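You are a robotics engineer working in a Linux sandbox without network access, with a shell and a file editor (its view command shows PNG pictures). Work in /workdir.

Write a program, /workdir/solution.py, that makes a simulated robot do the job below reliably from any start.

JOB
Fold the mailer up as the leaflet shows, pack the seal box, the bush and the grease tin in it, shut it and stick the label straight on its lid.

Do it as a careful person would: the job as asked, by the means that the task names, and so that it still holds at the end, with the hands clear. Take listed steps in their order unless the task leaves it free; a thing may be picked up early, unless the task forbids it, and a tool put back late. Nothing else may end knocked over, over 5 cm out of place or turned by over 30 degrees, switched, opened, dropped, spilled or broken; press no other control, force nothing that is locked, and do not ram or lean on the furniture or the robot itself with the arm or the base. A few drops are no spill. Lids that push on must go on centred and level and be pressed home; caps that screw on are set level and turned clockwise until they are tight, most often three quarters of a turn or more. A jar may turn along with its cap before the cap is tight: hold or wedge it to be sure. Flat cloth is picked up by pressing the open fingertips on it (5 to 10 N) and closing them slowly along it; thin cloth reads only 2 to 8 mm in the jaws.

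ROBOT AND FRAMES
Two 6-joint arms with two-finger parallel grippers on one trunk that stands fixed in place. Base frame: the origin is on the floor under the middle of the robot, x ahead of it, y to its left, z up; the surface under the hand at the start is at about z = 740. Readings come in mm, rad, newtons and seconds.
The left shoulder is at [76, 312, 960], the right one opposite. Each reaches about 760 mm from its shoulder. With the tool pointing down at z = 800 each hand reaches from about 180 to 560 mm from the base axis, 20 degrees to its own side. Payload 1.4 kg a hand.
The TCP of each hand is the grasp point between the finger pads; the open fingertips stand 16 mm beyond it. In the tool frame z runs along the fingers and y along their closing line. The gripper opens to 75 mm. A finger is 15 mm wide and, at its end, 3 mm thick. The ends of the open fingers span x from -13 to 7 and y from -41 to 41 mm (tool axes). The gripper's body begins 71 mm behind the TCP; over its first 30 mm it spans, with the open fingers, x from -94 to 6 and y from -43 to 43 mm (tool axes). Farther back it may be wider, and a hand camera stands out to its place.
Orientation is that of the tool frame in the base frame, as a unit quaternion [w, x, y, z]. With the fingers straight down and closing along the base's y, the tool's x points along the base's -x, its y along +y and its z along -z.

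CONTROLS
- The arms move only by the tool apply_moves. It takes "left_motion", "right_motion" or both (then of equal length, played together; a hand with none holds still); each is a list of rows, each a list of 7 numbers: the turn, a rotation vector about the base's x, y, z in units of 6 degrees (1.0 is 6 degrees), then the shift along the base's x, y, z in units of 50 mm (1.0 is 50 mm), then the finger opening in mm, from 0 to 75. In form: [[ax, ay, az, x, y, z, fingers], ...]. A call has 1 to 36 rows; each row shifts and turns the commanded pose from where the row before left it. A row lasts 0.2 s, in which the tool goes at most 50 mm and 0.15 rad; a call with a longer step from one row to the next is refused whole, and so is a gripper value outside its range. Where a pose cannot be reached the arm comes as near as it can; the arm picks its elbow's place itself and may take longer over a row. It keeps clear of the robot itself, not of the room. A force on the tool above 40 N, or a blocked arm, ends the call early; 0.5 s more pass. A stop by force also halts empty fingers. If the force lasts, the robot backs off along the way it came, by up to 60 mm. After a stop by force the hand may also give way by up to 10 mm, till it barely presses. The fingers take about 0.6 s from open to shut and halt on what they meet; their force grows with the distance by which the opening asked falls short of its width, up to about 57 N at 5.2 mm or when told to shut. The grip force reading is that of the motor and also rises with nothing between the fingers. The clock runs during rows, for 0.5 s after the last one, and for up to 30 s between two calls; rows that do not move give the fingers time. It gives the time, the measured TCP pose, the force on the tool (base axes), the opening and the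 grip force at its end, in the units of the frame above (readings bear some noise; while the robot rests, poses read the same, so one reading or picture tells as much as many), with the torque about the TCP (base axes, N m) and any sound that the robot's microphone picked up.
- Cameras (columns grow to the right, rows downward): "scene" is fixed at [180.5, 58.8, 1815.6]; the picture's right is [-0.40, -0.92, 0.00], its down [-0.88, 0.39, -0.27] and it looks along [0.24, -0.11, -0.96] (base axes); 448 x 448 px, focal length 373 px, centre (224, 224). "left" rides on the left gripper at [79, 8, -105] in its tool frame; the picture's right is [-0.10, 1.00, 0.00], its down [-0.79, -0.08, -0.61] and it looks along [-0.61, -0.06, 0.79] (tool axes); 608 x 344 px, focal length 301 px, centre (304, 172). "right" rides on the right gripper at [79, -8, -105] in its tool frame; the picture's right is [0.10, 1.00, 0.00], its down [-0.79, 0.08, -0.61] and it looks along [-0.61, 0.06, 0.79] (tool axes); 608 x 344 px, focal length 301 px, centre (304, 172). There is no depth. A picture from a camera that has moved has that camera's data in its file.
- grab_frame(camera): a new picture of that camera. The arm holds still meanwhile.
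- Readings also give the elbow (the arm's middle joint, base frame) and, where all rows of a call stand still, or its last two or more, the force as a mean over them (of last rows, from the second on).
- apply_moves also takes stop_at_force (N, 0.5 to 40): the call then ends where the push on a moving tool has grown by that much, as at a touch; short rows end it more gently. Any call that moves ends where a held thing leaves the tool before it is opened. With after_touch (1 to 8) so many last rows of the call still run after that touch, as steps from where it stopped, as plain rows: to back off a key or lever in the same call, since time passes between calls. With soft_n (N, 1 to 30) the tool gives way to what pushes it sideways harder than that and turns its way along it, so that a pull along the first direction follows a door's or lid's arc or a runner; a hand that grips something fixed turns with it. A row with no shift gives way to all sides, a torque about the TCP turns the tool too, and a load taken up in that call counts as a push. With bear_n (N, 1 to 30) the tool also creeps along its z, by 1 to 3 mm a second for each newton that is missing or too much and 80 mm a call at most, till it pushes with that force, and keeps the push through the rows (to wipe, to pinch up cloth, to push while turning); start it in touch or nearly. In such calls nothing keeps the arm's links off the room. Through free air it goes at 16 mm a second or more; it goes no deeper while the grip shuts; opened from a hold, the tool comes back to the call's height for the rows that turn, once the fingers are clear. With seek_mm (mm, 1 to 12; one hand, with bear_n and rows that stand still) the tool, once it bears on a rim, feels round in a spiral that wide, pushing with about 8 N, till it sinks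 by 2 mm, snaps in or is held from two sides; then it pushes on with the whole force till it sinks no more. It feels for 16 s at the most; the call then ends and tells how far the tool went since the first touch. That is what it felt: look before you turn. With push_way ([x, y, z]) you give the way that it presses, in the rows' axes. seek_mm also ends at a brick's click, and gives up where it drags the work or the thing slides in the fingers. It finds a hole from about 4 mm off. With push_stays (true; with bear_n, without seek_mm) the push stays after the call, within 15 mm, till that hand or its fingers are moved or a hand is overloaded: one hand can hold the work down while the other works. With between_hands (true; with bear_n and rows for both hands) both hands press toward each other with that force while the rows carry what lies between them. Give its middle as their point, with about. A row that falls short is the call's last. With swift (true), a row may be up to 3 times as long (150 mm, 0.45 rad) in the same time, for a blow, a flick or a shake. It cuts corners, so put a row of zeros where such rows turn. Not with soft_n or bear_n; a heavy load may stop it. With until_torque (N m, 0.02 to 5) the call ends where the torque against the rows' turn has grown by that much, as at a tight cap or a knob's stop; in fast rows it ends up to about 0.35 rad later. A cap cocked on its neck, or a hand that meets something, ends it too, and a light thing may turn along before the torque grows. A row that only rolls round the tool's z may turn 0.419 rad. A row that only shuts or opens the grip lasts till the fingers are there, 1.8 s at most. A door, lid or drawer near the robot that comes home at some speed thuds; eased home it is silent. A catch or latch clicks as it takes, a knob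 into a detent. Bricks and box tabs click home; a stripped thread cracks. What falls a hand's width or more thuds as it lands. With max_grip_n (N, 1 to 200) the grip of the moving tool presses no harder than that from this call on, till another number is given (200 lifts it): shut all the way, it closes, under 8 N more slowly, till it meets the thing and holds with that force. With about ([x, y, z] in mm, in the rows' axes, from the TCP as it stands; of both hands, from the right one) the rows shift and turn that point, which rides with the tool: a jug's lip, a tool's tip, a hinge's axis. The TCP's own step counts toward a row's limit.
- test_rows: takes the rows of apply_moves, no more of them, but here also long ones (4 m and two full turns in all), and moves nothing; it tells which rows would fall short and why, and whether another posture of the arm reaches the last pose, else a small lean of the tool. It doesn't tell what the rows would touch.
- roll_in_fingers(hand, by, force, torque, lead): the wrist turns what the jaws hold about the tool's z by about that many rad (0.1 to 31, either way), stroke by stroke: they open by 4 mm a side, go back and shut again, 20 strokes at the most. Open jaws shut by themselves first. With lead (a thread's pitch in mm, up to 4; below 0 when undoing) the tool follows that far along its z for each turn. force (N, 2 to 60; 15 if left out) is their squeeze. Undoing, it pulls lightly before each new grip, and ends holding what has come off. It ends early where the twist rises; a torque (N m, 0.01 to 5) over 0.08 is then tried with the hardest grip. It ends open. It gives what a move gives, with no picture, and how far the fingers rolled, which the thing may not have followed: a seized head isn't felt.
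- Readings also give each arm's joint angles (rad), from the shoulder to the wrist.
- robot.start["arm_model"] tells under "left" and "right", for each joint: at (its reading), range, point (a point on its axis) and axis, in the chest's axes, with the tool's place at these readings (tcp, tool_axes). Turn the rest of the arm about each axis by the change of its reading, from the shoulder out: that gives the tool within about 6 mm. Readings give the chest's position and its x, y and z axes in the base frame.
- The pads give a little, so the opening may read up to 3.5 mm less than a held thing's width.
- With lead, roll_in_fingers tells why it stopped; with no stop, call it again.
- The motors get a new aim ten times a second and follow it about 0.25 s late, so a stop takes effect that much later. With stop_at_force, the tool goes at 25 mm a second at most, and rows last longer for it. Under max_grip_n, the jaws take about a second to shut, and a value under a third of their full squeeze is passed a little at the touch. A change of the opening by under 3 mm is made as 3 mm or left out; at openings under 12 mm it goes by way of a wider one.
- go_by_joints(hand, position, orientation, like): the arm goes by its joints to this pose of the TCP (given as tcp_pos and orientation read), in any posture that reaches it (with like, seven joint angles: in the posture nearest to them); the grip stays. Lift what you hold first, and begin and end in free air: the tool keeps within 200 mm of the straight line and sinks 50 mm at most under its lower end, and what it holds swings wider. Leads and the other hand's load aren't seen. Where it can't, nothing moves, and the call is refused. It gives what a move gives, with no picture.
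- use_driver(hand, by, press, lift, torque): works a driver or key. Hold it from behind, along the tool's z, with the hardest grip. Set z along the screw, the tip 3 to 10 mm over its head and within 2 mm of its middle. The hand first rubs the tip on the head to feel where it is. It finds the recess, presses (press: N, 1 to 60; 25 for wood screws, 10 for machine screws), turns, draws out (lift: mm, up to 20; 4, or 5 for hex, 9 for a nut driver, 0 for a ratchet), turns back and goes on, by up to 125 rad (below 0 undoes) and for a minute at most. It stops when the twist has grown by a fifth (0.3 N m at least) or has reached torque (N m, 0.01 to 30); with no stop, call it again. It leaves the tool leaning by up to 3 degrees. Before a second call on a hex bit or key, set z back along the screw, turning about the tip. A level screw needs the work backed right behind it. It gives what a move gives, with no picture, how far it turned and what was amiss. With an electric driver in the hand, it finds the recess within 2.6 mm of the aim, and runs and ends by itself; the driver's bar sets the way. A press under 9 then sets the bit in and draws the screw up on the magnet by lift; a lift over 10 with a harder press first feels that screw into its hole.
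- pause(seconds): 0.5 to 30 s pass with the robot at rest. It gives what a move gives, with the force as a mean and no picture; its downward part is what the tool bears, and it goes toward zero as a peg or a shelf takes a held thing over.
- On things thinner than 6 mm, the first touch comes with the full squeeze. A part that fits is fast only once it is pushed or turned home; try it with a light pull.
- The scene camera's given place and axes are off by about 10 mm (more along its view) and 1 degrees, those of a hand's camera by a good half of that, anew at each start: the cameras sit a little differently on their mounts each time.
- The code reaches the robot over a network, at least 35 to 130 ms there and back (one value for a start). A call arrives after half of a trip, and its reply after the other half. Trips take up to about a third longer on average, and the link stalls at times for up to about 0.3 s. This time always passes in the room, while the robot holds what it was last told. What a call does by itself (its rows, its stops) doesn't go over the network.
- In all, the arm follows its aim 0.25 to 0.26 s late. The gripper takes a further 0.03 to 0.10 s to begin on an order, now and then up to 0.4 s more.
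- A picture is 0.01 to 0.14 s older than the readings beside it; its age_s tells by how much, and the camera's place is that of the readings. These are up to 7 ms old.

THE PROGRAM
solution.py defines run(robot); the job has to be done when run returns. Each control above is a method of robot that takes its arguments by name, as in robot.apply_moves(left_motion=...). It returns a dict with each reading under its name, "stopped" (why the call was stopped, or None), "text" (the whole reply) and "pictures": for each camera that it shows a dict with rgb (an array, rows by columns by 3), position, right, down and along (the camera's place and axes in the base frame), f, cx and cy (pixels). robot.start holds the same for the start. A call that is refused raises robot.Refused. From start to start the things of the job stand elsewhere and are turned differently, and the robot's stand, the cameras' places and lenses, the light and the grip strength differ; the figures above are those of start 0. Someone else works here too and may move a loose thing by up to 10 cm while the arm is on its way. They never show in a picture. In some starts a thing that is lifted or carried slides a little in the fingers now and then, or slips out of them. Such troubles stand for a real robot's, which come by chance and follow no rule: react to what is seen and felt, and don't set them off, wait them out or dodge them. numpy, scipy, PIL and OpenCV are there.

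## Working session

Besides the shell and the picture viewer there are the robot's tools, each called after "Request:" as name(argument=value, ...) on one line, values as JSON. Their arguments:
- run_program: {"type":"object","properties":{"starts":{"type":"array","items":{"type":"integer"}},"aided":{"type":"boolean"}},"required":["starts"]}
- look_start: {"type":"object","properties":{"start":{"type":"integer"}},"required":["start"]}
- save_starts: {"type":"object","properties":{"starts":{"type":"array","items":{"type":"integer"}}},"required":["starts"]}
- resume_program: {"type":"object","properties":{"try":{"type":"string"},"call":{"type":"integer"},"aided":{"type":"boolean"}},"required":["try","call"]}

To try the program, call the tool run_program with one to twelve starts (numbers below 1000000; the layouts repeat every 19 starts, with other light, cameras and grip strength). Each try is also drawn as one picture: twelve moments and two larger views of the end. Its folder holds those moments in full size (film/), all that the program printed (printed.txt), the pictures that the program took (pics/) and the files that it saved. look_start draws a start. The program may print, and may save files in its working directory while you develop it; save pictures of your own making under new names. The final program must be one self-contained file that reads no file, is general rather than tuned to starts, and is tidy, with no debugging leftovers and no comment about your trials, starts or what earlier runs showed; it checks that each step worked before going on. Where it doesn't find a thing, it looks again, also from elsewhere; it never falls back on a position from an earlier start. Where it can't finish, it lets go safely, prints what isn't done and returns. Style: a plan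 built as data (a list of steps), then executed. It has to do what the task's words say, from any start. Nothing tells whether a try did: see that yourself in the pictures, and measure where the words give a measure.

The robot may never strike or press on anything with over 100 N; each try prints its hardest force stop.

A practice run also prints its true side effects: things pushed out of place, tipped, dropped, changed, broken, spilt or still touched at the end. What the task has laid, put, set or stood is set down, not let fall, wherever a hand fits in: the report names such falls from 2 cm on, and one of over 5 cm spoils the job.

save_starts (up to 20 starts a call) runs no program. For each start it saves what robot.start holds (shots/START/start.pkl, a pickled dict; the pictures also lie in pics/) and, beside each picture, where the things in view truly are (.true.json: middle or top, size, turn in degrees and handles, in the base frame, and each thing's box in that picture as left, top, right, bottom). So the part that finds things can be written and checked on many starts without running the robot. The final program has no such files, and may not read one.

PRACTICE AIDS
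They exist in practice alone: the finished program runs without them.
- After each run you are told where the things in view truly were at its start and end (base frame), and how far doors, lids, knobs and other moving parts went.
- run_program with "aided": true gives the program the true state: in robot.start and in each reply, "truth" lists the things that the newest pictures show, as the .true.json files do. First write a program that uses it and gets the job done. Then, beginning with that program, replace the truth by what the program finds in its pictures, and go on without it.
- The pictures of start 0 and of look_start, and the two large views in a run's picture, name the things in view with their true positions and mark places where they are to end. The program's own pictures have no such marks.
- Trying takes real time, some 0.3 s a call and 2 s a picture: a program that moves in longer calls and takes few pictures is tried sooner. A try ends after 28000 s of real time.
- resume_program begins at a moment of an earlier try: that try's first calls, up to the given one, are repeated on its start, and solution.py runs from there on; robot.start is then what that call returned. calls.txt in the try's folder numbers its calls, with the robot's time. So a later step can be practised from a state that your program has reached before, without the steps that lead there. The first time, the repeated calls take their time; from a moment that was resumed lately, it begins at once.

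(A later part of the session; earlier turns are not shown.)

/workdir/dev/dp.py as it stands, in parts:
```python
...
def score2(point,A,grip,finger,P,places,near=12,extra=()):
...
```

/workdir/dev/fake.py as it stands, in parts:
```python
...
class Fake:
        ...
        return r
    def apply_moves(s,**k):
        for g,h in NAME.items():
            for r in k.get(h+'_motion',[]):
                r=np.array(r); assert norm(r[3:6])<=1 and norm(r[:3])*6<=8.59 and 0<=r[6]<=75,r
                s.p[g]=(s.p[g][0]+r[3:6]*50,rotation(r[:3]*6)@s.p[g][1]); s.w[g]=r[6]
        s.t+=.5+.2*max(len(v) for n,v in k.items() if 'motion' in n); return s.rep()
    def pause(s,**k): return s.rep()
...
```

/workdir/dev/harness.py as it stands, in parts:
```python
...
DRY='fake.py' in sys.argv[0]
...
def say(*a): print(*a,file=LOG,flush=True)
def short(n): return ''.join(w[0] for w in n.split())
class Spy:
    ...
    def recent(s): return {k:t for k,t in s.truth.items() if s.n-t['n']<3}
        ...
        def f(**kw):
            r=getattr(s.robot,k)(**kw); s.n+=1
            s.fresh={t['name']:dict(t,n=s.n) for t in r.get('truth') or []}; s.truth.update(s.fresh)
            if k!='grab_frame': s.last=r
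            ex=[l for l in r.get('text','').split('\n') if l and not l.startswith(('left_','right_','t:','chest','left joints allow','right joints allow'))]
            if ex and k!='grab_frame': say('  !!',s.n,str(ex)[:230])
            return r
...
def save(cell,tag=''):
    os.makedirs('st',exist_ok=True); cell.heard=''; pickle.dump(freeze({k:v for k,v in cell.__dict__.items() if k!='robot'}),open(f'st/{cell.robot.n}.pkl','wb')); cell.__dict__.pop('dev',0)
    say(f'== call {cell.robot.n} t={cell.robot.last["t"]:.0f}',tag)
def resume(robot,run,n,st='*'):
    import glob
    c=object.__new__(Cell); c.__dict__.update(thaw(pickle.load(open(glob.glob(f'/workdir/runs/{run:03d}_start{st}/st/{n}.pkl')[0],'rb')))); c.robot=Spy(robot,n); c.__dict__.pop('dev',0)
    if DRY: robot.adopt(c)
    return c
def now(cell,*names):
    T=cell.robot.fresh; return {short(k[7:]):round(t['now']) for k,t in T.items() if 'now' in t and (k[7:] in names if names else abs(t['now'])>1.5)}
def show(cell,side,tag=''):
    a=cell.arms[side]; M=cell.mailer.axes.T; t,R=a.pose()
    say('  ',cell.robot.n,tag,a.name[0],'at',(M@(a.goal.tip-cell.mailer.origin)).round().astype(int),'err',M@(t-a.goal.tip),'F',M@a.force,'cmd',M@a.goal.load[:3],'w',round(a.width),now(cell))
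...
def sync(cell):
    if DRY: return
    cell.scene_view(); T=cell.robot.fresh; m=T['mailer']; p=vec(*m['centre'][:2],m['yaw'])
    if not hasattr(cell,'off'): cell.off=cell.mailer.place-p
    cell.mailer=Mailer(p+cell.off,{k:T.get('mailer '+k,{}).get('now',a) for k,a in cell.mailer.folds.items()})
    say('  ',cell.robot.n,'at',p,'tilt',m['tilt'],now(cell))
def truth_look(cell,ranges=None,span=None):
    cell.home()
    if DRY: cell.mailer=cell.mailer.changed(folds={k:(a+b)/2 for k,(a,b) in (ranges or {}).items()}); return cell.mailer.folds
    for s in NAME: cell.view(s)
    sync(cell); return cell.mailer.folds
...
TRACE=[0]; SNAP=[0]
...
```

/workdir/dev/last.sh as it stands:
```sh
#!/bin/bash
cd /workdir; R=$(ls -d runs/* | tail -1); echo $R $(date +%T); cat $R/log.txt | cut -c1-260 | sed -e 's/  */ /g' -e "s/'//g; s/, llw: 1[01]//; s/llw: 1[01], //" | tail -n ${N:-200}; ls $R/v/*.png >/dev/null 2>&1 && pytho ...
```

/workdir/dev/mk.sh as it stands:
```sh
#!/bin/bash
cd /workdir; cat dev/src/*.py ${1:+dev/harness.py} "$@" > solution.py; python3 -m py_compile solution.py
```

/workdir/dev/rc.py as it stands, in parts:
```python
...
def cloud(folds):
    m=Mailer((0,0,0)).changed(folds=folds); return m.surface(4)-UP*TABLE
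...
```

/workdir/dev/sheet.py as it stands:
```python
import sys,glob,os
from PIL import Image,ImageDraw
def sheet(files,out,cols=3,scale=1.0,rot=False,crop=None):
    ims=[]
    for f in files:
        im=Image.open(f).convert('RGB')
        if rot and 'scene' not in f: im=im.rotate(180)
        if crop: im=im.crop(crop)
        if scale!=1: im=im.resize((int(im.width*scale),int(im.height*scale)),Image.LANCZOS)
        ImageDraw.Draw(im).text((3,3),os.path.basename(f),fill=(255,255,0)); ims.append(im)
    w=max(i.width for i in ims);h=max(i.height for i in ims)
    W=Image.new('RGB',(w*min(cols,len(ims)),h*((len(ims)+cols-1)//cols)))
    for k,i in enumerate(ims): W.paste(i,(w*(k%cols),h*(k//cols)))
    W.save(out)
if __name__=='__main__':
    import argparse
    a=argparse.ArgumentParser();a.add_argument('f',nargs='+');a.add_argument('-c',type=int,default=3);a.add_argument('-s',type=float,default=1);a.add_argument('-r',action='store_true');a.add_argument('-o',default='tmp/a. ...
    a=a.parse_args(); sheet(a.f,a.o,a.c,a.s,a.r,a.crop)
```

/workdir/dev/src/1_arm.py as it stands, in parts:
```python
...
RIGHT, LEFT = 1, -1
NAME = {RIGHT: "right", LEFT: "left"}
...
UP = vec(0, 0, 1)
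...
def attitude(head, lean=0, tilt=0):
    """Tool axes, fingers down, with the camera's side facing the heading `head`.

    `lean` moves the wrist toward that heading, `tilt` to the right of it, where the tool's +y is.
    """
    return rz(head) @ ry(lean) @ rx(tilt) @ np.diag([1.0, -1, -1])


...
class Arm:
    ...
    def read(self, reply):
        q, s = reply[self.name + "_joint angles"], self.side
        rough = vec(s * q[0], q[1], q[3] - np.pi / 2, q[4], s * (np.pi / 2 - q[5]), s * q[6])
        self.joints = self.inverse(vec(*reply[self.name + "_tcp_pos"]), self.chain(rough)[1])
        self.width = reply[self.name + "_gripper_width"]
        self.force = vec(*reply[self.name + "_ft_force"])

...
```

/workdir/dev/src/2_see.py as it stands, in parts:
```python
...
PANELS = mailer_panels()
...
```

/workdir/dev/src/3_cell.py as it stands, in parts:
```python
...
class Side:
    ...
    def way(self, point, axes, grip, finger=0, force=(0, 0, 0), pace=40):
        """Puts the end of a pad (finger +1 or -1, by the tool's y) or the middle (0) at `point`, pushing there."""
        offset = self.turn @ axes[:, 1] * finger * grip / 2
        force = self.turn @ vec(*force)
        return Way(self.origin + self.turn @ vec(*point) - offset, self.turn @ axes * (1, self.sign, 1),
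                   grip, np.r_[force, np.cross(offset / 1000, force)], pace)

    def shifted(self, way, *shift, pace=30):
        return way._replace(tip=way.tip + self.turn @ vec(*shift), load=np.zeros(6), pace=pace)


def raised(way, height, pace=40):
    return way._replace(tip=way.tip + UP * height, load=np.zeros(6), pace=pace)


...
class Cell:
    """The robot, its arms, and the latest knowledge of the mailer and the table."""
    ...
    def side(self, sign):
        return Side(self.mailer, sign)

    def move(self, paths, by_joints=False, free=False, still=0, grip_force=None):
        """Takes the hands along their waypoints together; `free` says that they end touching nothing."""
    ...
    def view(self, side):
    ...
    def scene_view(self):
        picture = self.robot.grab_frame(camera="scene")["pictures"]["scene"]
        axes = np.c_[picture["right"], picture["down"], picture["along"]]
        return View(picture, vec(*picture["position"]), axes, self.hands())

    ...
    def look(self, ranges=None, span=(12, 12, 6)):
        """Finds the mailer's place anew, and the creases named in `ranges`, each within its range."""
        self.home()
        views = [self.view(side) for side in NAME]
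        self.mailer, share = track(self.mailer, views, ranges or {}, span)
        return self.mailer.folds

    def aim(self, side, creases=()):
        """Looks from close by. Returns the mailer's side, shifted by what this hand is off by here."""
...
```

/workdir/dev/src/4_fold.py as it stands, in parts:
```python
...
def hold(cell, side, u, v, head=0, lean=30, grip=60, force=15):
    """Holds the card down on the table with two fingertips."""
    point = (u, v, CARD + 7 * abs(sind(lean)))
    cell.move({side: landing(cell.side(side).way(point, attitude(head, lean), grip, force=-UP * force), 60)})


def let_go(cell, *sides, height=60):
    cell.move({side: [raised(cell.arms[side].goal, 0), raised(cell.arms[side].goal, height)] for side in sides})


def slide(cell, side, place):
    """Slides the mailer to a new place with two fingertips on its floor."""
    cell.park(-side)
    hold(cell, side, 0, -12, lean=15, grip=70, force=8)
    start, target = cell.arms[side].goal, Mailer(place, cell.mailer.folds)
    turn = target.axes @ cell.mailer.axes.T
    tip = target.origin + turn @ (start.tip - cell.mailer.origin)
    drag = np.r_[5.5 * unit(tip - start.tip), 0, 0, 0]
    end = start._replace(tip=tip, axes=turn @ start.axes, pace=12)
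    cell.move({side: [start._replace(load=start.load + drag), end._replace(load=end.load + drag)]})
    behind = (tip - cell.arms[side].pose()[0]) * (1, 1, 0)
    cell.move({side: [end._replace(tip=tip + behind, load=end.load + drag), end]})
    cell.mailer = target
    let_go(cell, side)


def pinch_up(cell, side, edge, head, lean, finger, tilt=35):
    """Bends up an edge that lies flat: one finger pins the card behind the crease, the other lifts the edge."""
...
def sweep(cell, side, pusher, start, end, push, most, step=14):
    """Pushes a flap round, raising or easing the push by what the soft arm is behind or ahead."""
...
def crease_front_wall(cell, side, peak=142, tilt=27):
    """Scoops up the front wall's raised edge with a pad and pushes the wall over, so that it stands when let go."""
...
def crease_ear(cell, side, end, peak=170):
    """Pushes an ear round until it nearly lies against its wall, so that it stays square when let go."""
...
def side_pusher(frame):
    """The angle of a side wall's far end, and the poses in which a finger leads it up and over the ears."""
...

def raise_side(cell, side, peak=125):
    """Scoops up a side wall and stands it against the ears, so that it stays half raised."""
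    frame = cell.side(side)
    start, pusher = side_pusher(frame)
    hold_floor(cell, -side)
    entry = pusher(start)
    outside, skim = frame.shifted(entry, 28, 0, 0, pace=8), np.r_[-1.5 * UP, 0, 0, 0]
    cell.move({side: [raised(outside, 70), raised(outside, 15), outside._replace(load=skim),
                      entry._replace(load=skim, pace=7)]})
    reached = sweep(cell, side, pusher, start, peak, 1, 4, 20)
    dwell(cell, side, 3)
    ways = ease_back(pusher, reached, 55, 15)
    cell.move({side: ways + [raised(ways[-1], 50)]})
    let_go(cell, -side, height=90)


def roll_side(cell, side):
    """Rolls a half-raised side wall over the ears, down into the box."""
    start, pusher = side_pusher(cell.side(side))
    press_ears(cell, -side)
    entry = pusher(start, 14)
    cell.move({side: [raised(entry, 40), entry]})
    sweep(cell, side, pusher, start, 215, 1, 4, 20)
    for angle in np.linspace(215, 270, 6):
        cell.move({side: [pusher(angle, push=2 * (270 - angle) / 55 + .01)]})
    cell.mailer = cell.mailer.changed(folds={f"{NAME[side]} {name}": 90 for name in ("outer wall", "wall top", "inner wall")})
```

View /workdir/tmp/a.png

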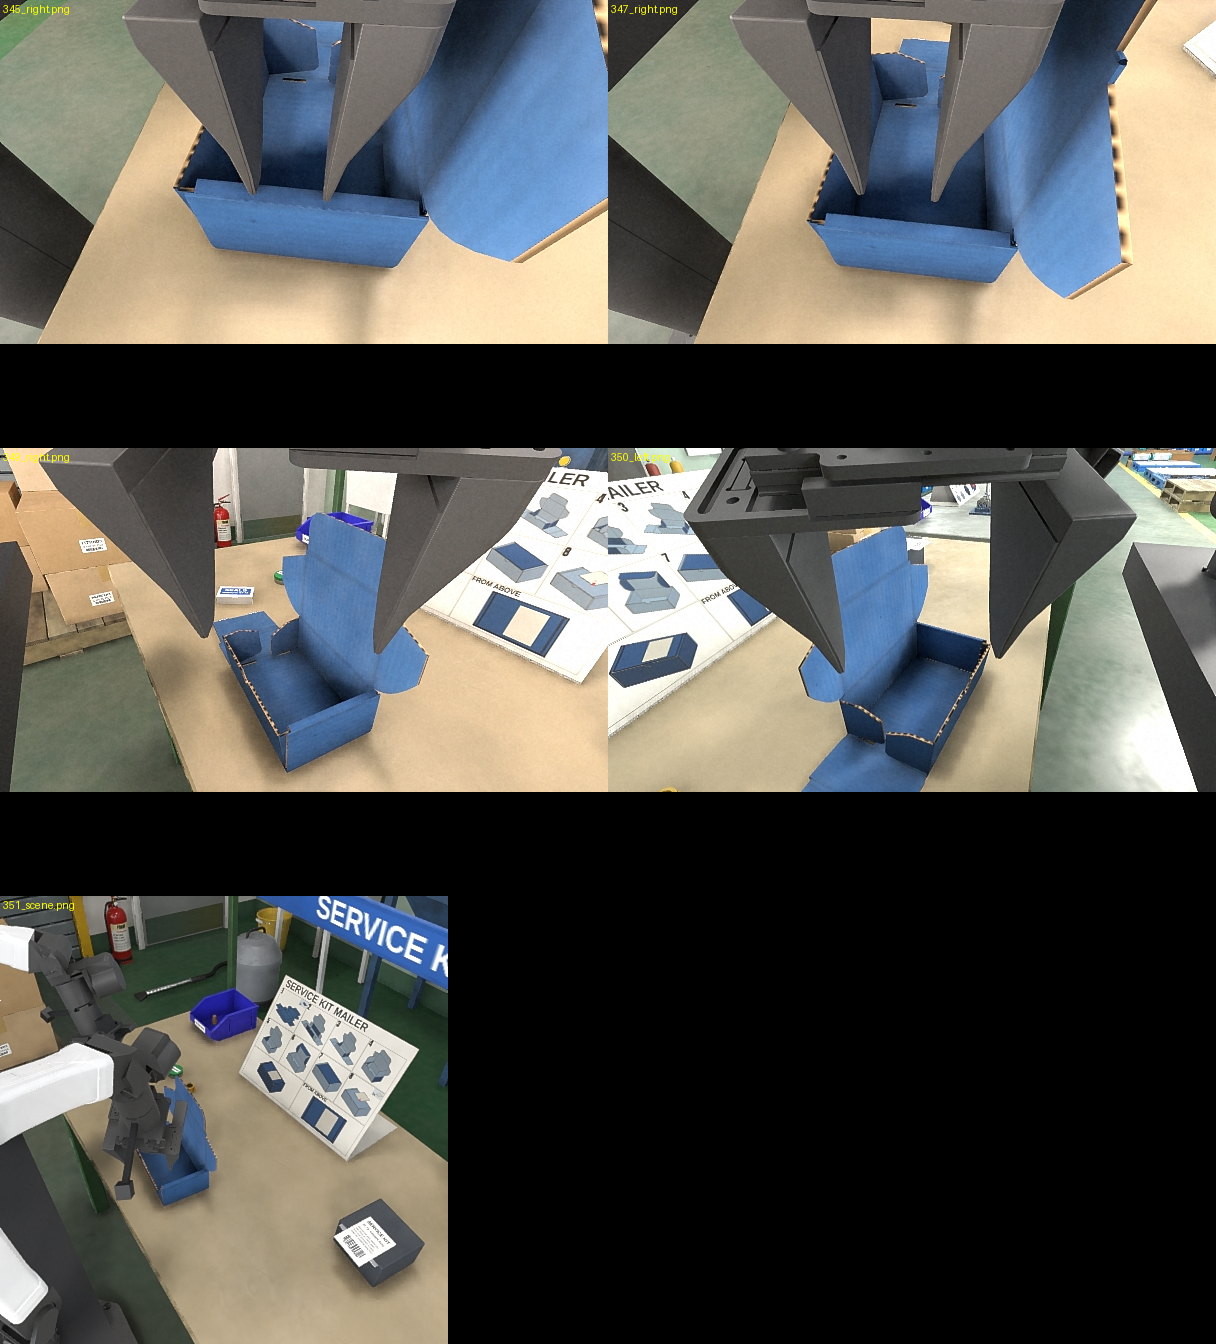

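```bash
cd /workdir; cat > dev/x3.py <<'E'
Cell.look=both_look
def rng(a,b,d): return (d,d) if DRY else (a,b)
def peek(c,s,tag=''): c.view(s); show(c,s,tag); return now(c).get('rwt',0)>82
@guard
def run(robot):
    c=resume(robot,49,334,5); TRACE[0]=0
    c.mailer.folds.update({'front wall':82,'back wall':90,'right back ear':90,'right front ear':90,'right wall top':70,'right inner wall':109,'right outer wall':90})
    A=attitude(-90,28,0); f=c.side(RIGHT)
    c.move({RIGHT:[f.way((87,-6,95),A,40)]},True,True,still=1); f=c.aim(RIGHT)
    ok=False
    for G,F in ((4,12),(8,20),(13,30)):
        c.move({RIGHT:[f.way((87,-6,26),A,30,pace=12)]},grip_force=200)
        c.move({RIGHT:[f.way((87,-6,26),A,0,pace=12)]},still=6,grip_force=G); ok=peek(c,RIGHT,'sq%d'%G)
        c.move({RIGHT:[f.way((87,-6,26),A,0,0,-F*UP,8),f.way((87,-6,12),A,0,0,-F*UP,3)]},still=2); ok=peek(c,RIGHT,'down%d'%F)
        g=c.arms[RIGHT].goal
        c.move({RIGHT:[g._replace(load=np.zeros(6))]})
        c.move({RIGHT:[g._replace(load=np.zeros(6),grip=30)]},still=2,grip_force=200); ok=peek(c,RIGHT,'open')
        if ok: break
    let_go(c,RIGHT,height=80); save(c,'A')
    if not ok:
        l=c.side(LEFT); B=attitude(0,40,0); T=attitude(0,22,0)
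        c.move({RIGHT:[f.way((85,-12,90),T,30)],LEFT:[l.way((-60,-8,90),B,0)]},True,True,still=1); f=c.aim(RIGHT); l=c.aim(LEFT)
        c.move({RIGHT:[f.way((84,-12,66),T,30,pace=8),f.way((84,-12,63),T,30,0,-8*UP,8)],LEFT:[l.way((-66,-8,16),B,0,pace=12)]})
        for F,P in ((8,6),(16,6),(16,11)):
            c.move({RIGHT:[f.way((84,-12,63),T,30,0,(-P/2,0,-F),8)],LEFT:[l.way((-77,-8,14),B,0,0,(-P,0,-P/2),pace=5)]},still=2); show(c,LEFT); 
            if peek(c,RIGHT,'B'): break
        c.move({RIGHT:[f.way((84,-12,63),T,30)],LEFT:[l.way((-66,-8,16),B,0)]}); let_go(c,RIGHT,LEFT,height=70)
    say([l for l in c.heard.split('\n') if not l.startswith(('left_','right_','t:','chest','left j','right j'))][-5:])
    c.look({'front wall':rng(50,95,85),'back wall':rng(50,95,85)}); save(c,'rolled')
E
dev/mk.sh dev/x3.py && python3 dev/fake.py 5 2>&1 | grep -a -v '^   3' | tail -12 | cut -c1-200
```

```text
== call 360 t=32 A
   run:1207/run:1180 {'hands lf+r': (1, '5/15'), 'r body tf': (1, '8/15'), 'hands lbody': (-21, '12/15'), 'hands rbody': (-21, '13/15')}
   run:1208/run:1180 {'hands lbody': (-21, '3/7'), 'l body tf': (-18, '7/7'), 'hands rbody': (-21, '5/7')}
   run:1210/run:1180 {'l body tf': (-19, '1/3'), 'hands lbody': (-21, '3/3')}
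   run:1210/run:1180 {'l body tf': (-18, '1/3'), 'hands lbody': (-21, '3/3')}
   run:1210/run:1180 {'l body tf': (-18, '1/2'), 'hands lbody': (-21, '2/2')}
   run:1212/run:1180 {'l body tf': (-19, '4/6'), 'hands lbody': (-20, '1/6'), 'hands rbody': (-14, '6/6')}
   let_go:835/run:1212 {'l body tf': (-18, '1/3'), 'hands rbody': (-14, '3/3')}
['']
   home:708/truth_look:1148 {'hands lbody': (-13, '1/7')}
== call 371 t=46 rolled
dry ok
```

Request:
resume_program(try="049_start5", call=334, aided=true)

```text
start 5: the program ran to its end; ended at 642 s after 14 calls; force stops 1, the hardest at 40 N; side effects: pk mailer is still touched; pk mailer right side is still touched; pk mailer right inner is still touched; picture: runs/051_start5/film.png
truly, at the start (base frame, mm): mailer middle [440.0, -51.0, 741.0], turned -91.0 degrees; seal box middle [476.0, 268.0, 748.0], turned -32.0 degrees; mailer inside top [444.0, -51.0, 743.0], turned -91.0 degrees; bush middle [608.0, 206.0, 749.0], turned 171.0 degrees; grease tin middle [608.0, 294.0, 749.0], turned -75.0 degrees; label middle [626.0, -426.0, 815.0], turned -94.0 degrees; mailer front wall middle [357.0, -50.0, 741.0], turned to 0.0 degrees (shut 90.0, open 0.0); mailer right front ear middle [357.0, -161.0, 741.0], turned to -0.0 degrees (shut 90.0, open 0.0); mailer left front ear middle [359.0, 61.0, 741.0], turned to -0.0 degrees (shut 90.0, open 0.0); mailer right outer wall middle [439.0, -171.0, 741.0], turned to -0.0 degrees (shut 90.0, open 0.0); mailer right wall top middle [438.0, -204.0, 741.0], turned to 0.0 degrees (shut 90.0, open 0.0); mailer left outer wall middle [441.0, 70.0, 741.0], turned to -0.0 degrees (shut 90.0, open 0.0); mailer right inner wall middle [438.0, -236.0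, 741.0], turned to 0.0 degrees (shut 90.0, open 0.0); mailer left wall top middle [442.0, 103.0, 741.0], turned to 0.0 degrees (shut 90.0, open 0.0); mailer back wall middle [524.0, -51.0, 741.0], turned to -0.0 degrees (shut 90.0, open 0.0); mailer right back ear middle [521.0, -163.0, 741.0], turned to 0.0 degrees (shut 90.0, open 0.0)
truly, at the end (base frame, mm): mailer middle [421.0, -22.0, 742.0], turned -94.0 degrees; seal box middle [476.0, 268.0, 748.0], turned -32.0 degrees; mailer inside top [425.0, -22.0, 743.0], turned -94.0 degrees; bush middle [608.0, 206.0, 749.0], turned 171.0 degrees; grease tin middle [608.0, 294.0, 749.0], turned -75.0 degrees; label middle [626.0, -426.0, 815.0], turned -94.0 degrees; mailer right outer wall middle [414.0, -112.0, 771.0], turned to 90.0 degrees (shut 90.0, open 0.0); mailer right front ear middle [383.0, -107.0, 771.0], turned to 89.5 degrees (shut 90.0, open 0.0); mailer right inner wall middle [415.0, -106.0, 773.0], turned to 99.0 degrees (shut 90.0, open 0.0); mailer right wall top middle [414.0, -109.0, 801.0], turned to 81.4 degrees (shut 90.0, open 0.0); mailer front wall middle [366.0, -17.0, 771.0], turned to 87.3 degrees (shut 90.0, open 0.0); mailer back wall middle [476.0, -26.0, 771.0], turned to 88.1 degrees (shut 90.0, open 0.0); mailer right lid wing middle [471.0, -127.0, 854.0], turned to 0.0 degrees (shut 90.0, open 0.0); mailer lid middle [479.0, -26.0, 853.0], turned to -0.5 degrees (shut 90.0, open 0.0); mailer left back ear middle [459.0, 60.0, 771.0], turned to 98.0 degrees (shut 90.0, open 0.0); mailer left front ear middle [396.0, 70.0, 771.0], turned to 83.8 degrees (shut 90.0, open 0.0)
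truly, parts that move: mailer front wall turns from 90 (shut) to 0 (open) degrees: 0 at the start, 0 to 87.3 on the way, 87.3 at the end; mailer right front ear turns from 90 (shut) to 0 (open) degrees: -0 at the start, -0 to 89.5 on the way, 89.5 at the end; mailer left front ear turns from 90 (shut) to 0 (open) degrees: -0 at the start, -0 to 83.8 on the way, 83.8 at the end; mailer right outer wall turns from 90 (shut) to 0 (open) degrees: -0 at the start, -0 to 90 on the way, 90 at the end; mailer right wall top turns from 90 (shut) to 0 (open) degrees: 0 at the start, 0 to 81.4 on the way, 81.4 at the end; mailer left outer wall turns from 90 (shut) to 0 (open) degrees: -0 at the start, -0 to -0 on the way, -0 at the end; mailer right inner wall turns from 90 (shut) to 0 (open) degrees: 0 at the start, 0 to 110.7 on the way, 99 at the end; mailer left wall top turns from 90 (shut) to 0 (open) degrees: 0 at the start, 0 to 0 on the way, 0 at the end
```

```bash
cd /workdir; dev/last.sh 2 1 5
```

```text
runs/051_start5 00:41:02
 aim r [ 2.5 0.1 -1.5] 1.3
 339 sq4 r at [90 -4 25] err [ 0.1 -1.1 -1.8] F [-0.2 -0.7 0.3] cmd [0. 0. 0.] w 9 {riw: 111, row: 90, rfe: 90, rwt: 69, fw: 82, bw: 89, lbe: 98, lfe: 84}
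 341 down12 r at [90 -4 11] err [ 3.1 -6.5 -6.8] F [-0.5 -2.5 13.2] cmd [ 0. 0. -12.] w 9 {row: 90, riw: 102, rfe: 90, rwt: 78, fw: 83, bw: 88, lbe: 98, lfe: 84}
 344 open r at [90 -4 11] err [ 1.7 -2.7 -3. ] F [ 0.4 -0.4 0.6] cmd [0. 0. 0.] w 30 {row: 90, riw: 102, rfe: 89, rwt: 78, fw: 83, bw: 88, lbe: 98, lfe: 84}
 347 sq8 r at [90 -4 25] err [ 0.2 -1. -0.2] F [0.1 0.8 0.2] cmd [0. 0. 0.] w 9 {riw: 102, row: 90, rfe: 90, rwt: 78, fw: 83, bw: 88, lbe: 98, lfe: 84}
 !! 348 [heard: click, click, stops so far: 1, the hardest at 40 N, stopped in row 9 (right hand): the force on the tool passed its limit at 40 N (the readings are from after the stop); the commanded pose is now the measured one]
 File "solution.py", line 684, in send raise Trouble(fault) <run_path>.Trouble: stopped in row 9 (right hand): the force on the tool passed its limit at 40 N (the readings are from after the stop); the commanded pose is now the measured one 
```

```bash
cd /workdir; for r in 036 039 042; do echo "--- $r"; cat runs/${r}_start5/log.txt | cut -c1-170 | sed -e 's/  */ /g' -e "s/'//g" | grep -a -v ' [lr] at ' | tail -8; sed -n '/^def run/,$p' runs/${r}_start5/solution.py | tail -n +1 | grep -v '^    def\|^        ' | tail -9 | cut -c1-260; done
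```

```text
--- 036
 82 r err [ 3.1 -1.2 -3.8] rot [-0.1 -0.7 -0.3] F [ 0.9 -0.9 19.5] w 74.5 {bw: 40}
 84 l err [-1.1 1.7 2.6] rot [ 0.2 -0.4 -0. ] F [-0.2 2.8 0.2] w 0.0 {llw: 11, bw: 54}
 85 l err [-1.2 1.2 -0.2] rot [ 0.1 -0.3 0. ] F [ 0.4 3.3 -1.6] w 0.0 {llw: 11, l: 4, bw: 82}
 86 l err [ 0.2 3.3 -0.1] rot [ 0.8 -0.4 0.3] F [1.4 3.6 0.3] w 0.0 {llw: 11, l: 4, bw: 109}
 87 l err [0.8 3.6 1.2] rot [ 0.4 -0.6 0.2] F [0.1 3. 1.9] w 0.0 {llw: 11, lbe: -2, rbe: -2, l: 6, bw: 137}
 88 l err [ 6.3 22.3 25.4] rot [ 3.8 -3.9 0.3] F [-1.5 2.9 8.9] w 0.0 {llw: 11, lbe: -8, rbe: -8, l: 9, bw: 141}
 95 pose [389.8 -27.9 -91. ] -truth [-7.2 0.1 -0. ] {bw: (73, 79), llw: (11, 11)}
== call 95 t=171 creased
def run(robot):
    c=resume(robot,33,66,5); TRACE[0]=3
    lift_back_wall(c,LEFT); f=c.look({'back wall':(30,70)}); save(c,'lifted')
    if f['back wall']<35: return
    crease_back_wall(c,LEFT); c.look({'back wall':(40,110)}); save(c,'creased')
--- 039
 157 l err [-2.2 4.2 -2.2] rot [0.7 0.3 0.2] F [-1.4 2.3 -0.9] w 0.0 {lbe: 15, row: 2, llw: 11}
 158 l err [-10.9 4.4 -1. ] rot [0.1 1. 2.4] F [-4.6 0.1 -0.8] w 0.0 {lbe: 51, row: 2, llw: 12}
 159 l err [ 1.6 -1.2 -2.2] rot [-0.2 0.2 0.2] F [-2.8 -3.3 0.4] w 0.0 {lbe: 130, bw: 58, llw: 9}
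 160 l err [-1.7 2.8 1. ] rot [0.5 0.7 0.4] F [-1.8 -1.2 0.6] w 0.0 {lbe: 172, bw: 49, llw: 9}
 166 pose [407.8 -21.6 -91.6] -truth [-9.2 0.4 0.4] {fw: (68, -99), bw: (53, -99), rfe: (60, 1), rbe: (65, -99), lbe: (89, 90), llw: (9, 9)}
== call 166 t=312 back ear
 175 pose [409.2 -21.7 -91.5] -truth [-7.8 0.3 0.5] {fw: (74, -99), bw: (53, -99), rfe: (60, 1), rbe: (65, -99), lfe: (60, 0), lbe: (89, 90), llw: (9, 9
== call 175 t=330 front ear
def run(robot):
    c=resume(robot,36,95,5); TRACE[0]=4
    slide(c,RIGHT,(420,-20,-90)); c.look(); save(c,'slid'); say('w',pinch_up(c,RIGHT,(50,-112.5),0,3,1,25)); SNAP[0]=0; f=c.look({'front wall':(4,20)}); save(c,'pinched')
    if f['front wall']<6: return
    crease_front_wall(c,RIGHT); f=c.look({'front wall':(60,88)}); save(c,'front')
    if f['front wall']<62: return
    for s in(RIGHT,LEFT):
--- 042
 163 pose [382.2 -31.7 -80. ] -truth [-5.8 2.3 0. ] {fw: (75, 75), bw: (73, -99), rbe: (14, -99), rlw: (-1, -74), llw: (7, -23)}
== call 163 t=282 back ear
 179 pose [381.1 -33.7 -79.8] -truth [-6.9 0.3 0.2] {fw: (64, -99), bw: (72, -99), rfe: (85, 85), rbe: (15, 15), rlw: (-2, -74), llw: (5, -23)}
== call 179 t=305 front ear
 195 pose [380. -33.3 -80. ] -truth [-8. 0.7 0. ] {fw: (64, 64), bw: (55, -99), rfe: (86, 85), rbe: (15, -99), lbe: (83, 84), llw: (-6, -99)}
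== call 195 t=335 back ear
 211 pose [391.4 -30. -83.1] -truth [-6.6 1. -0.1] {fw: (82, 75), bw: (56, -99), rfe: (84, 85), rbe: (14, -99), lfe: (0, 3), lbe: (83, 84), llw: (-24, 
== call 211 t=358 front ear
def run(robot):
    c=resume(robot,39,118,5); TRACE[0]=0
    c.move({RIGHT:[c.arms[RIGHT].goal]},grip_force=200); TRACE[0]=9
    crease_front_wall(c,RIGHT); f=c.look({'front wall':(0,100) if not DRY else (73,73)}); save(c,'front')
    if f['front wall']<62: return
    TRACE[0]=9
    for s in(RIGHT,LEFT):
```

```bash
cd /workdir; python3 - <<'E'
s=open('dev/src/4_fold.py').read()
i=s.index('def roll_side(')
s=s[:i]+'''def roll_side(cell, side, holding):
    """Rolls a side wall up and over the ears, and latches it."""
    frame = cell.side(side)
    start, pusher = side_pusher(frame)
    holding(cell, -side)
    cell.move({side: side_entry(frame, start, pusher)})
    sweep(cell, side, pusher, start, 215, 1, 4, 20)
    cell.move({side: [pusher(225, push=2), pusher(238, push=1.5)]})
    latched = latch_side(cell, side, frame)
    let_go(cell, side, -side, height=70)
    return latched


def latch_side(cell, side, frame):
    """Squeezes the inner wall's tabs across the floor, then draws them down into their slots with a light grip."""
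    axes, clicks = attitude(-90, 28), cell.heard.count("click")

    def astride(height, grip, push=0, pace=8):
        return frame.way((87 - max(0, grip / 2 - 5), -6, height), axes, grip, force=-UP * push, pace=pace)

    for height, force in ((10, 28), (30, 9), (30, 11), (18, 45), (30, 11), (18, 57), (30, 13)):
        done = cell.heard.count("click") >= clicks + 2
        cell.move({side: [astride(height, 28, 5 * (height < 20)), astride(height, 28)]}, grip_force=200)
        cell.move({side: [astride(height, 0)]}, still=5, grip_force=force)
        show(cell,side,'squeeze'); cell.view(side)
        if height > 10:
            low = astride(height - 12, 0, 2 * min(force, 9), 3)
            cell.move({side: [astride(height, 0)] * 2 + [low]}, still=1, grip_force=min(force, 10))
            cell.view(side); show(cell,side,'slide')
        cell.move({side: [cell.arms[side].goal._replace(grip=22, load=np.zeros(6))]}, still=1, grip_force=200)
        if done:
            return True
    return cell.heard.count("click") >= clicks + 2
'''
s=s.replace('''def raise_side(cell, side, peak=125):''','''def side_entry(frame, start, pusher):
    """Waypoints that bring the finger behind a raised side wall, or along the table under a low one."""
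    if start > 30:
        return [raised(pusher(start, 14), 40), pusher(start, 14)]
    entry, skim = pusher(start), np.r_[-1.5 * UP, 0, 0, 0]
    outside = frame.shifted(entry, 28, 0, 0, pace=8)
    return [raised(outside, 70), raised(outside, 15), outside._replace(load=skim), entry._replace(load=skim, pace=7)]


def raise_side(cell, side, peak=125):''')
s=s.replace('''    entry = pusher(start)
    outside, skim = frame.shifted(entry, 28, 0, 0, pace=8), np.r_[-1.5 * UP, 0, 0, 0]
    cell.move({side: [raised(outside, 70), raised(outside, 15), outside._replace(load=skim),
                      entry._replace(load=skim, pace=7)]})
    reached''','''    cell.move({side: side_entry(frame, start, pusher)})
    reached''')
open('dev/src/4_fold.py','w').write(s)
s=open('dev/harness.py').read()
s=s.replace("cell.scene_view(); T=cell.robot.fresh; m=T['mailer']","cell.scene_view(); T=cell.robot.recent(); m=T['mailer']")
s=s.replace("    say('  ',cell.robot.n,'at',p,'tilt',m['tilt'],now(cell))","    say('  ',cell.robot.n,'at',p,{short(k):round(a) for k,a in cell.mailer.folds.items() if abs(a)>1.5})")
s+='''
def rng(a,b,d): return (d,d) if DRY else (a,b)
def peek(c,s,tag=''): c.view(s); show(c,s,tag)
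def tl(c,tag,**dry):
    names={short(k):k for k in PANELS}
    f=truth_look(c,{names[k]:(v,v) for k,v in dry.items()}); save(c,tag); return {short(k):v for k,v in f.items()}
'''
open('dev/harness.py','w').write(s)
E
cat > dev/x4.py <<'E'
@guard
def run(robot):
    c=resume(robot,36,95,5); c.move({RIGHT:[c.arms[RIGHT].goal]},grip_force=200); f=tl(c,'start',bw=79)
    for s,k in((RIGHT,'riw'),(LEFT,'liw')):
        for t in range(2):
            say('pinch',pinch_up(c,s,(212.4,-38),-90,8,-1,35)); f=tl(c,'strip',**{k:8})
            if f[k]>4: break
    slide(c,RIGHT,(420,-20,-90)); f=tl(c,'slid')
    say('pinch',pinch_up(c,RIGHT,(50,-112.5),0,3,1,25)); f=tl(c,'pinched',fw=10)
    if f['fw']<6: return
    TRACE[0]=99; crease_front_wall(c,RIGHT); TRACE[0]=0; f=tl(c,'front',fw=78)
    if f['fw']<62: return
    for s in(RIGHT,LEFT):
        for e in('back','front'):
            crease_ear(c,s,e); f=tl(c,'ear',**{NAME[s][0]+e[0]+'e':95,e[0]+'w':62})
E
dev/mk.sh dev/x4.py && python3 dev/fake.py 5 2>&1 | grep -a -v '^   [0-9]' | head -30 | cut -c1-200
```

```text
-- 5
== call 97 t=1 start
pinch False
== call 104 t=24 strip
pinch False
== call 111 t=47 strip
   slide:847/run:1228 {'r body tf': (-15, '5/5'), 'r finger l': (-5, '5/5')}
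   slide:849/run:1228 {'r body tf': (-15, '4/4'), 'r finger l': (-5, '4/4')}
   let_go:835/slide:851 {'r body tf': (5, '3/5')}
== call 117 t=60 slid
pinch False
== call 124 t=82 pinched
   hold:831/crease_front_wall:977 {'l body tf': (-8, '10/18')}
   sweep:918/crease_front_wall:980 {'hands lf-r': (14, '2/2')}
   sweep:918/crease_front_wall:980 {'hands lf-r': (11, '2/2')}
   dwell:930/crease_front_wall:981 {'hands lf-r': (11, '1/1')}
   crease_front_wall:983/run:1231 {'hands lf-r': (12, '1/9')}
   let_go:835/crease_front_wall:984 {'l body tf': (-8, '1/10')}
== call 137 t=117 front
   hold:831/crease_ear:1003 {'l body tf': (-1, '11/18')}
   sweep:918/crease_ear:1007 {'r finger rbe': (-3, '2/4')}
   sweep:918/crease_ear:1007 {'r finger rbe': (-2, '1/4')}
   sweep:918/crease_ear:1007 {'r body rlw': (3, '2/2')}
   sweep:918/crease_ear:1007 {'r finger rlw': (-9, '2/2'), 'r body l': (-11, '2/2')}
   dwell:930/crease_ear:1008 {'r finger rlw': (-9, '1/1'), 'r body l': (-11, '1/1')}
   crease_ear:1010/run:1235 {'r finger rlw': (-7, '1/15'), 'r body l': (-10, '1/15'), 'r body rlw': (5, '4/15')}
   let_go:835/crease_ear:1011 {'l body tf': (-1, '1/9')}
== call 150 t=145 ear
   sweep:918/crease_ear:1007 {'r finger rfe': (-3, '2/3')}
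== call 163 t=171 ear
```

```bash
cd /workdir; python3 - <<'E'
s=open('dev/fake.py').read()
s=s.replace("s.w[g]=r[6]\n","s.w[g]=max(r[6],70 if s.mg==10 else 0)\n").replace("    def apply_moves(s,**k):\n","    mg=200\n    def apply_moves(s,**k):\n        s.mg=k.get('max_grip_n',s.mg)\n")
open('dev/fake.py','w').write(s)
s=open('dev/src/4_fold.py').read()
s=s.replace("hold(cell, side, 0, -12, lean=15, grip=70, force=8)","hold(cell, side, 12, -18, lean=36, grip=56, force=8)")
open('dev/src/4_fold.py','w').write(s)
E
dev/mk.sh dev/x4.py && python3 dev/fake.py 5 2>&1 | grep -a -v '^   [0-9]' | head -20 | cut -c1-200
```

```text
-- 5
== call 97 t=1 start
   pinch_up:868/run:1226 {'r body tf': (5, '2/2')}
   pinch_up:872/run:1226 {'r body tf': (5, '12/16')}
pinch True
== call 107 t=21 strip
pinch True
== call 117 t=41 strip
   slide:847/run:1228 {'r body tf': (-13, '5/5')}
   slide:849/run:1228 {'r body tf': (-13, '4/4')}
== call 123 t=53 slid
   pinch_up:868/run:1229 {'r body tf': (-7, '2/2')}
   pinch_up:872/run:1229 {'r body tf': (-7, '12/16')}
pinch True
== call 133 t=71 pinched
   hold:831/crease_front_wall:977 {'l body tf': (-8, '10/18')}
   sweep:918/crease_front_wall:980 {'hands lf-r': (11, '2/2')}
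   dwell:930/crease_front_wall:981 {'hands lf-r': (11, '1/1')}
   crease_front_wall:983/run:1231 {'hands lf-r': (13, '1/9')}
   let_go:835/crease_front_wall:984 {'l body tf': (-8, '1/10')}
```

```bash
cd /workdir; cat > tmp/q.py <<'E'
exec(open('/workdir/dev/dp.py').read())
P=cloud({'back wall':82})
for pt,g in(((12,-18,7),56),((0,-15,7),70),((0,-15,7),50)):
  R=[]
  for h,l in product(range(-90,31,15),range(0,46,5)):
    A=attitude(h,l,0); (c,w),m=score2(pt,A,g,0,P[P[:,2]>8],((310,0),(420,-20),(420,40)))
    R.append((round(min(c,30)+20*min(m,.4)),h,l,round(c),w,round(m,2)))
  print(pt,g,sorted(R,reverse=True)[:5])
E
python3 tmp/q.py
```

```text
(12, -18, 7) 56 [(34, 0, 0, 26, 'link', np.float64(0.46)), (33, 0, 20, 25, 'link', np.float64(0.96)), (33, 0, 15, 25, 'link', np.float64(0.85)), (33, 0, 10, 25, 'link', np.float64(0.73)), (33, 0, 5, 25, 'link', np.float64(0.6))]
(0, -15, 7) 70 [(32, -75, 40, 24, 'slab', np.float64(0.75)), (32, -90, 40, 24, 'slab', np.float64(0.88)), (28, -60, 40, 20, 'body', np.float64(0.66)), (27, 0, 10, 19, 'f-r', np.float64(0.69)), (27, 0, 5, 19, 'body', np.float64(0.55))]
(0, -15, 7) 50 [(33, 0, 0, 26, 'link', np.float64(0.39)), (33, -15, 40, 25, 'body', np.float64(0.66)), (32, -75, 40, 24, 'slab', np.float64(0.75)), (32, -90, 40, 24, 'slab', np.float64(0.88)), (31, 15, 0, 23, 'body', np.float64(0.45))]
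```

```bash
cd /workdir; sed -i 's/hold(cell, side, 12, -18, lean=36, grip=56, force=8)/hold(cell, side, 0, -14, lean=15, grip=66, force=8)/' dev/src/4_fold.py; dev/mk.sh dev/x4.py && echo ok
```

```text
ok
```

Request:
resume_program(try="036_start5", call=95, aided=true)

```text
start 5: the program ran to its end; ended at 311 s after 75 calls; force stops 0; side effects: none; picture: runs/052_start5/film.png
truly, at the start (base frame, mm): mailer middle [440.0, -51.0, 741.0], turned -91.0 degrees; seal box middle [476.0, 268.0, 748.0], turned -32.0 degrees; mailer inside top [444.0, -51.0, 743.0], turned -91.0 degrees; bush middle [608.0, 206.0, 749.0], turned 171.0 degrees; grease tin middle [608.0, 294.0, 749.0], turned -75.0 degrees; label middle [626.0, -426.0, 815.0], turned -94.0 degrees; mailer front wall middle [357.0, -50.0, 741.0], turned to 0.0 degrees (shut 90.0, open 0.0); mailer right front ear middle [357.0, -161.0, 741.0], turned to -0.0 degrees (shut 90.0, open 0.0); mailer left front ear middle [359.0, 61.0, 741.0], turned to -0.0 degrees (shut 90.0, open 0.0); mailer right outer wall middle [439.0, -171.0, 741.0], turned to -0.0 degrees (shut 90.0, open 0.0); mailer right wall top middle [438.0, -204.0, 741.0], turned to 0.0 degrees (shut 90.0, open 0.0); mailer left outer wall middle [441.0, 70.0, 741.0], turned to -0.0 degrees (shut 90.0, open 0.0); mailer right inner wall middle [438.0, -236.0, 741.0], turned to 0.0 degrees (shut 90.0, open 0.0); mailer left wall top middle [442.0, 103.0, 741.0], turned to 0.0 degrees (shut 90.0, open 0.0); mailer back wall middle [524.0, -51.0, 741.0], turned to -0.0 degrees (shut 90.0, open 0.0); mailer right back ear middle [521.0, -163.0, 741.0], turned to 0.0 degrees (shut 90.0, open 0.0)
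truly, at the end (base frame, mm): mailer middle [418.0, -24.0, 741.0], turned -91.0 degrees; seal box middle [476.0, 268.0, 748.0], turned -32.0 degrees; mailer inside top [422.0, -24.0, 743.0], turned -91.0 degrees; bush middle [608.0, 206.0, 749.0], turned 171.0 degrees; grease tin middle [608.0, 294.0, 749.0], turned -75.0 degrees; label middle [626.0, -426.0, 815.0], turned -94.0 degrees; mailer left lid wing middle [508.0, 75.0, 848.0], turned to 10.7 degrees (shut 90.0, open 0.0); mailer right lid wing middle [506.0, -127.0, 847.0], turned to 0.0 degrees (shut 90.0, open 0.0); mailer left front ear middle [339.0, 89.0, 747.0], turned to 0.1 degrees (shut 90.0, open 0.0); mailer right front ear middle [333.0, -133.0, 747.0], turned to 0.3 degrees (shut 90.0, open 0.0); mailer left wall top middle [421.0, 130.0, 742.0], turned to 0.0 degrees (shut 90.0, open 0.0); mailer right wall top middle [414.0, -177.0, 742.0], turned to 0.9 degrees (shut 90.0, open 0.0); mailer left outer wall middle [421.0, 97.0, 742.0], turned to 0.0 degrees (shut 90.0, open 0.0); mailer left inner wall middle [422.0, 162.0, 742.0], turned to 1.1 degrees (shut 90.0, open 0.0); mailer right outer wall middle [415.0, -144.0, 742.0], turned to 0.0 degrees (shut 90.0, open 0.0); mailer right inner wall middle [413.0, -209.0, 742.0], turned to -0.6 degrees (shut 90.0, open 0.0)
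truly, parts that move: mailer front wall turns from 90 (shut) to 0 (open) degrees: 0 at the start, 0 to 32 on the way, 10.6 at the end; mailer right front ear turns from 90 (shut) to 0 (open) degrees: -0 at the start, -0 to 0.4 on the way, 0.3 at the end; mailer left front ear turns from 90 (shut) to 0 (open) degrees: -0 at the start, -0 to 0.1 on the way, 0.1 at the end; mailer right outer wall turns from 90 (shut) to 0 (open) degrees: -0 at the start, -0.3 to 0.1 on the way, 0 at the end; mailer right wall top turns from 90 (shut) to 0 (open) degrees: 0 at the start, -0.2 to 10.7 on the way, 0.9 at the end; mailer left outer wall turns from 90 (shut) to 0 (open) degrees: -0 at the start, -0.1 to 0.1 on the way, 0 at the end; mailer right inner wall turns from 90 (shut) to 0 (open) degrees: 0 at the start, -0.6 to 11.3 on the way, -0.6 at the end; mailer left wall top turns from 90 (shut) to 0 (open) degrees: 0 at the start, 0 to 5.6 on the way, 0 at the end
```

```bash
cd /workdir; dev/last.sh 3 0.6 3 | cut -c1-190
```

```text
runs/052_start5 01:00:45
 100 at [397. -28. -91.] {bw: 73, l: 2}
== call 100 t=174 start
 aim r [ 3.2 0.3 -1. ] 0.0
pinch False
 112 at [397. -31. -91.] {bw: 73, l: 2}
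== call 112 t=199 strip
 aim r [ 2.8 0.4 -0.9] -0.1
pinch False
 125 at [397. -33. -91.] {bw: 73, l: 2}
== call 125 t=224 strip
 aim l [-2.8 -0.3 -0.9] -0.3
pinch False
 137 at [398. -30. -91.] {bw: 73, l: 2}
== call 137 t=249 strip
 aim l [-2.7 -0.2 -0.9] 0.2
pinch False
 147 at [398. -34. -90.] {bw: 73, l: 2}
== call 147 t=271 strip
 156 at [419. -24. -91.] {bw: 73, l: 2}
== call 156 t=285 slid
 aim r [-0.3 0.6 0.1] 0.0
pinch True
 170 at [418. -24. -91.] {bw: 73, l: 2}
== call 170 t=310 pinched
```

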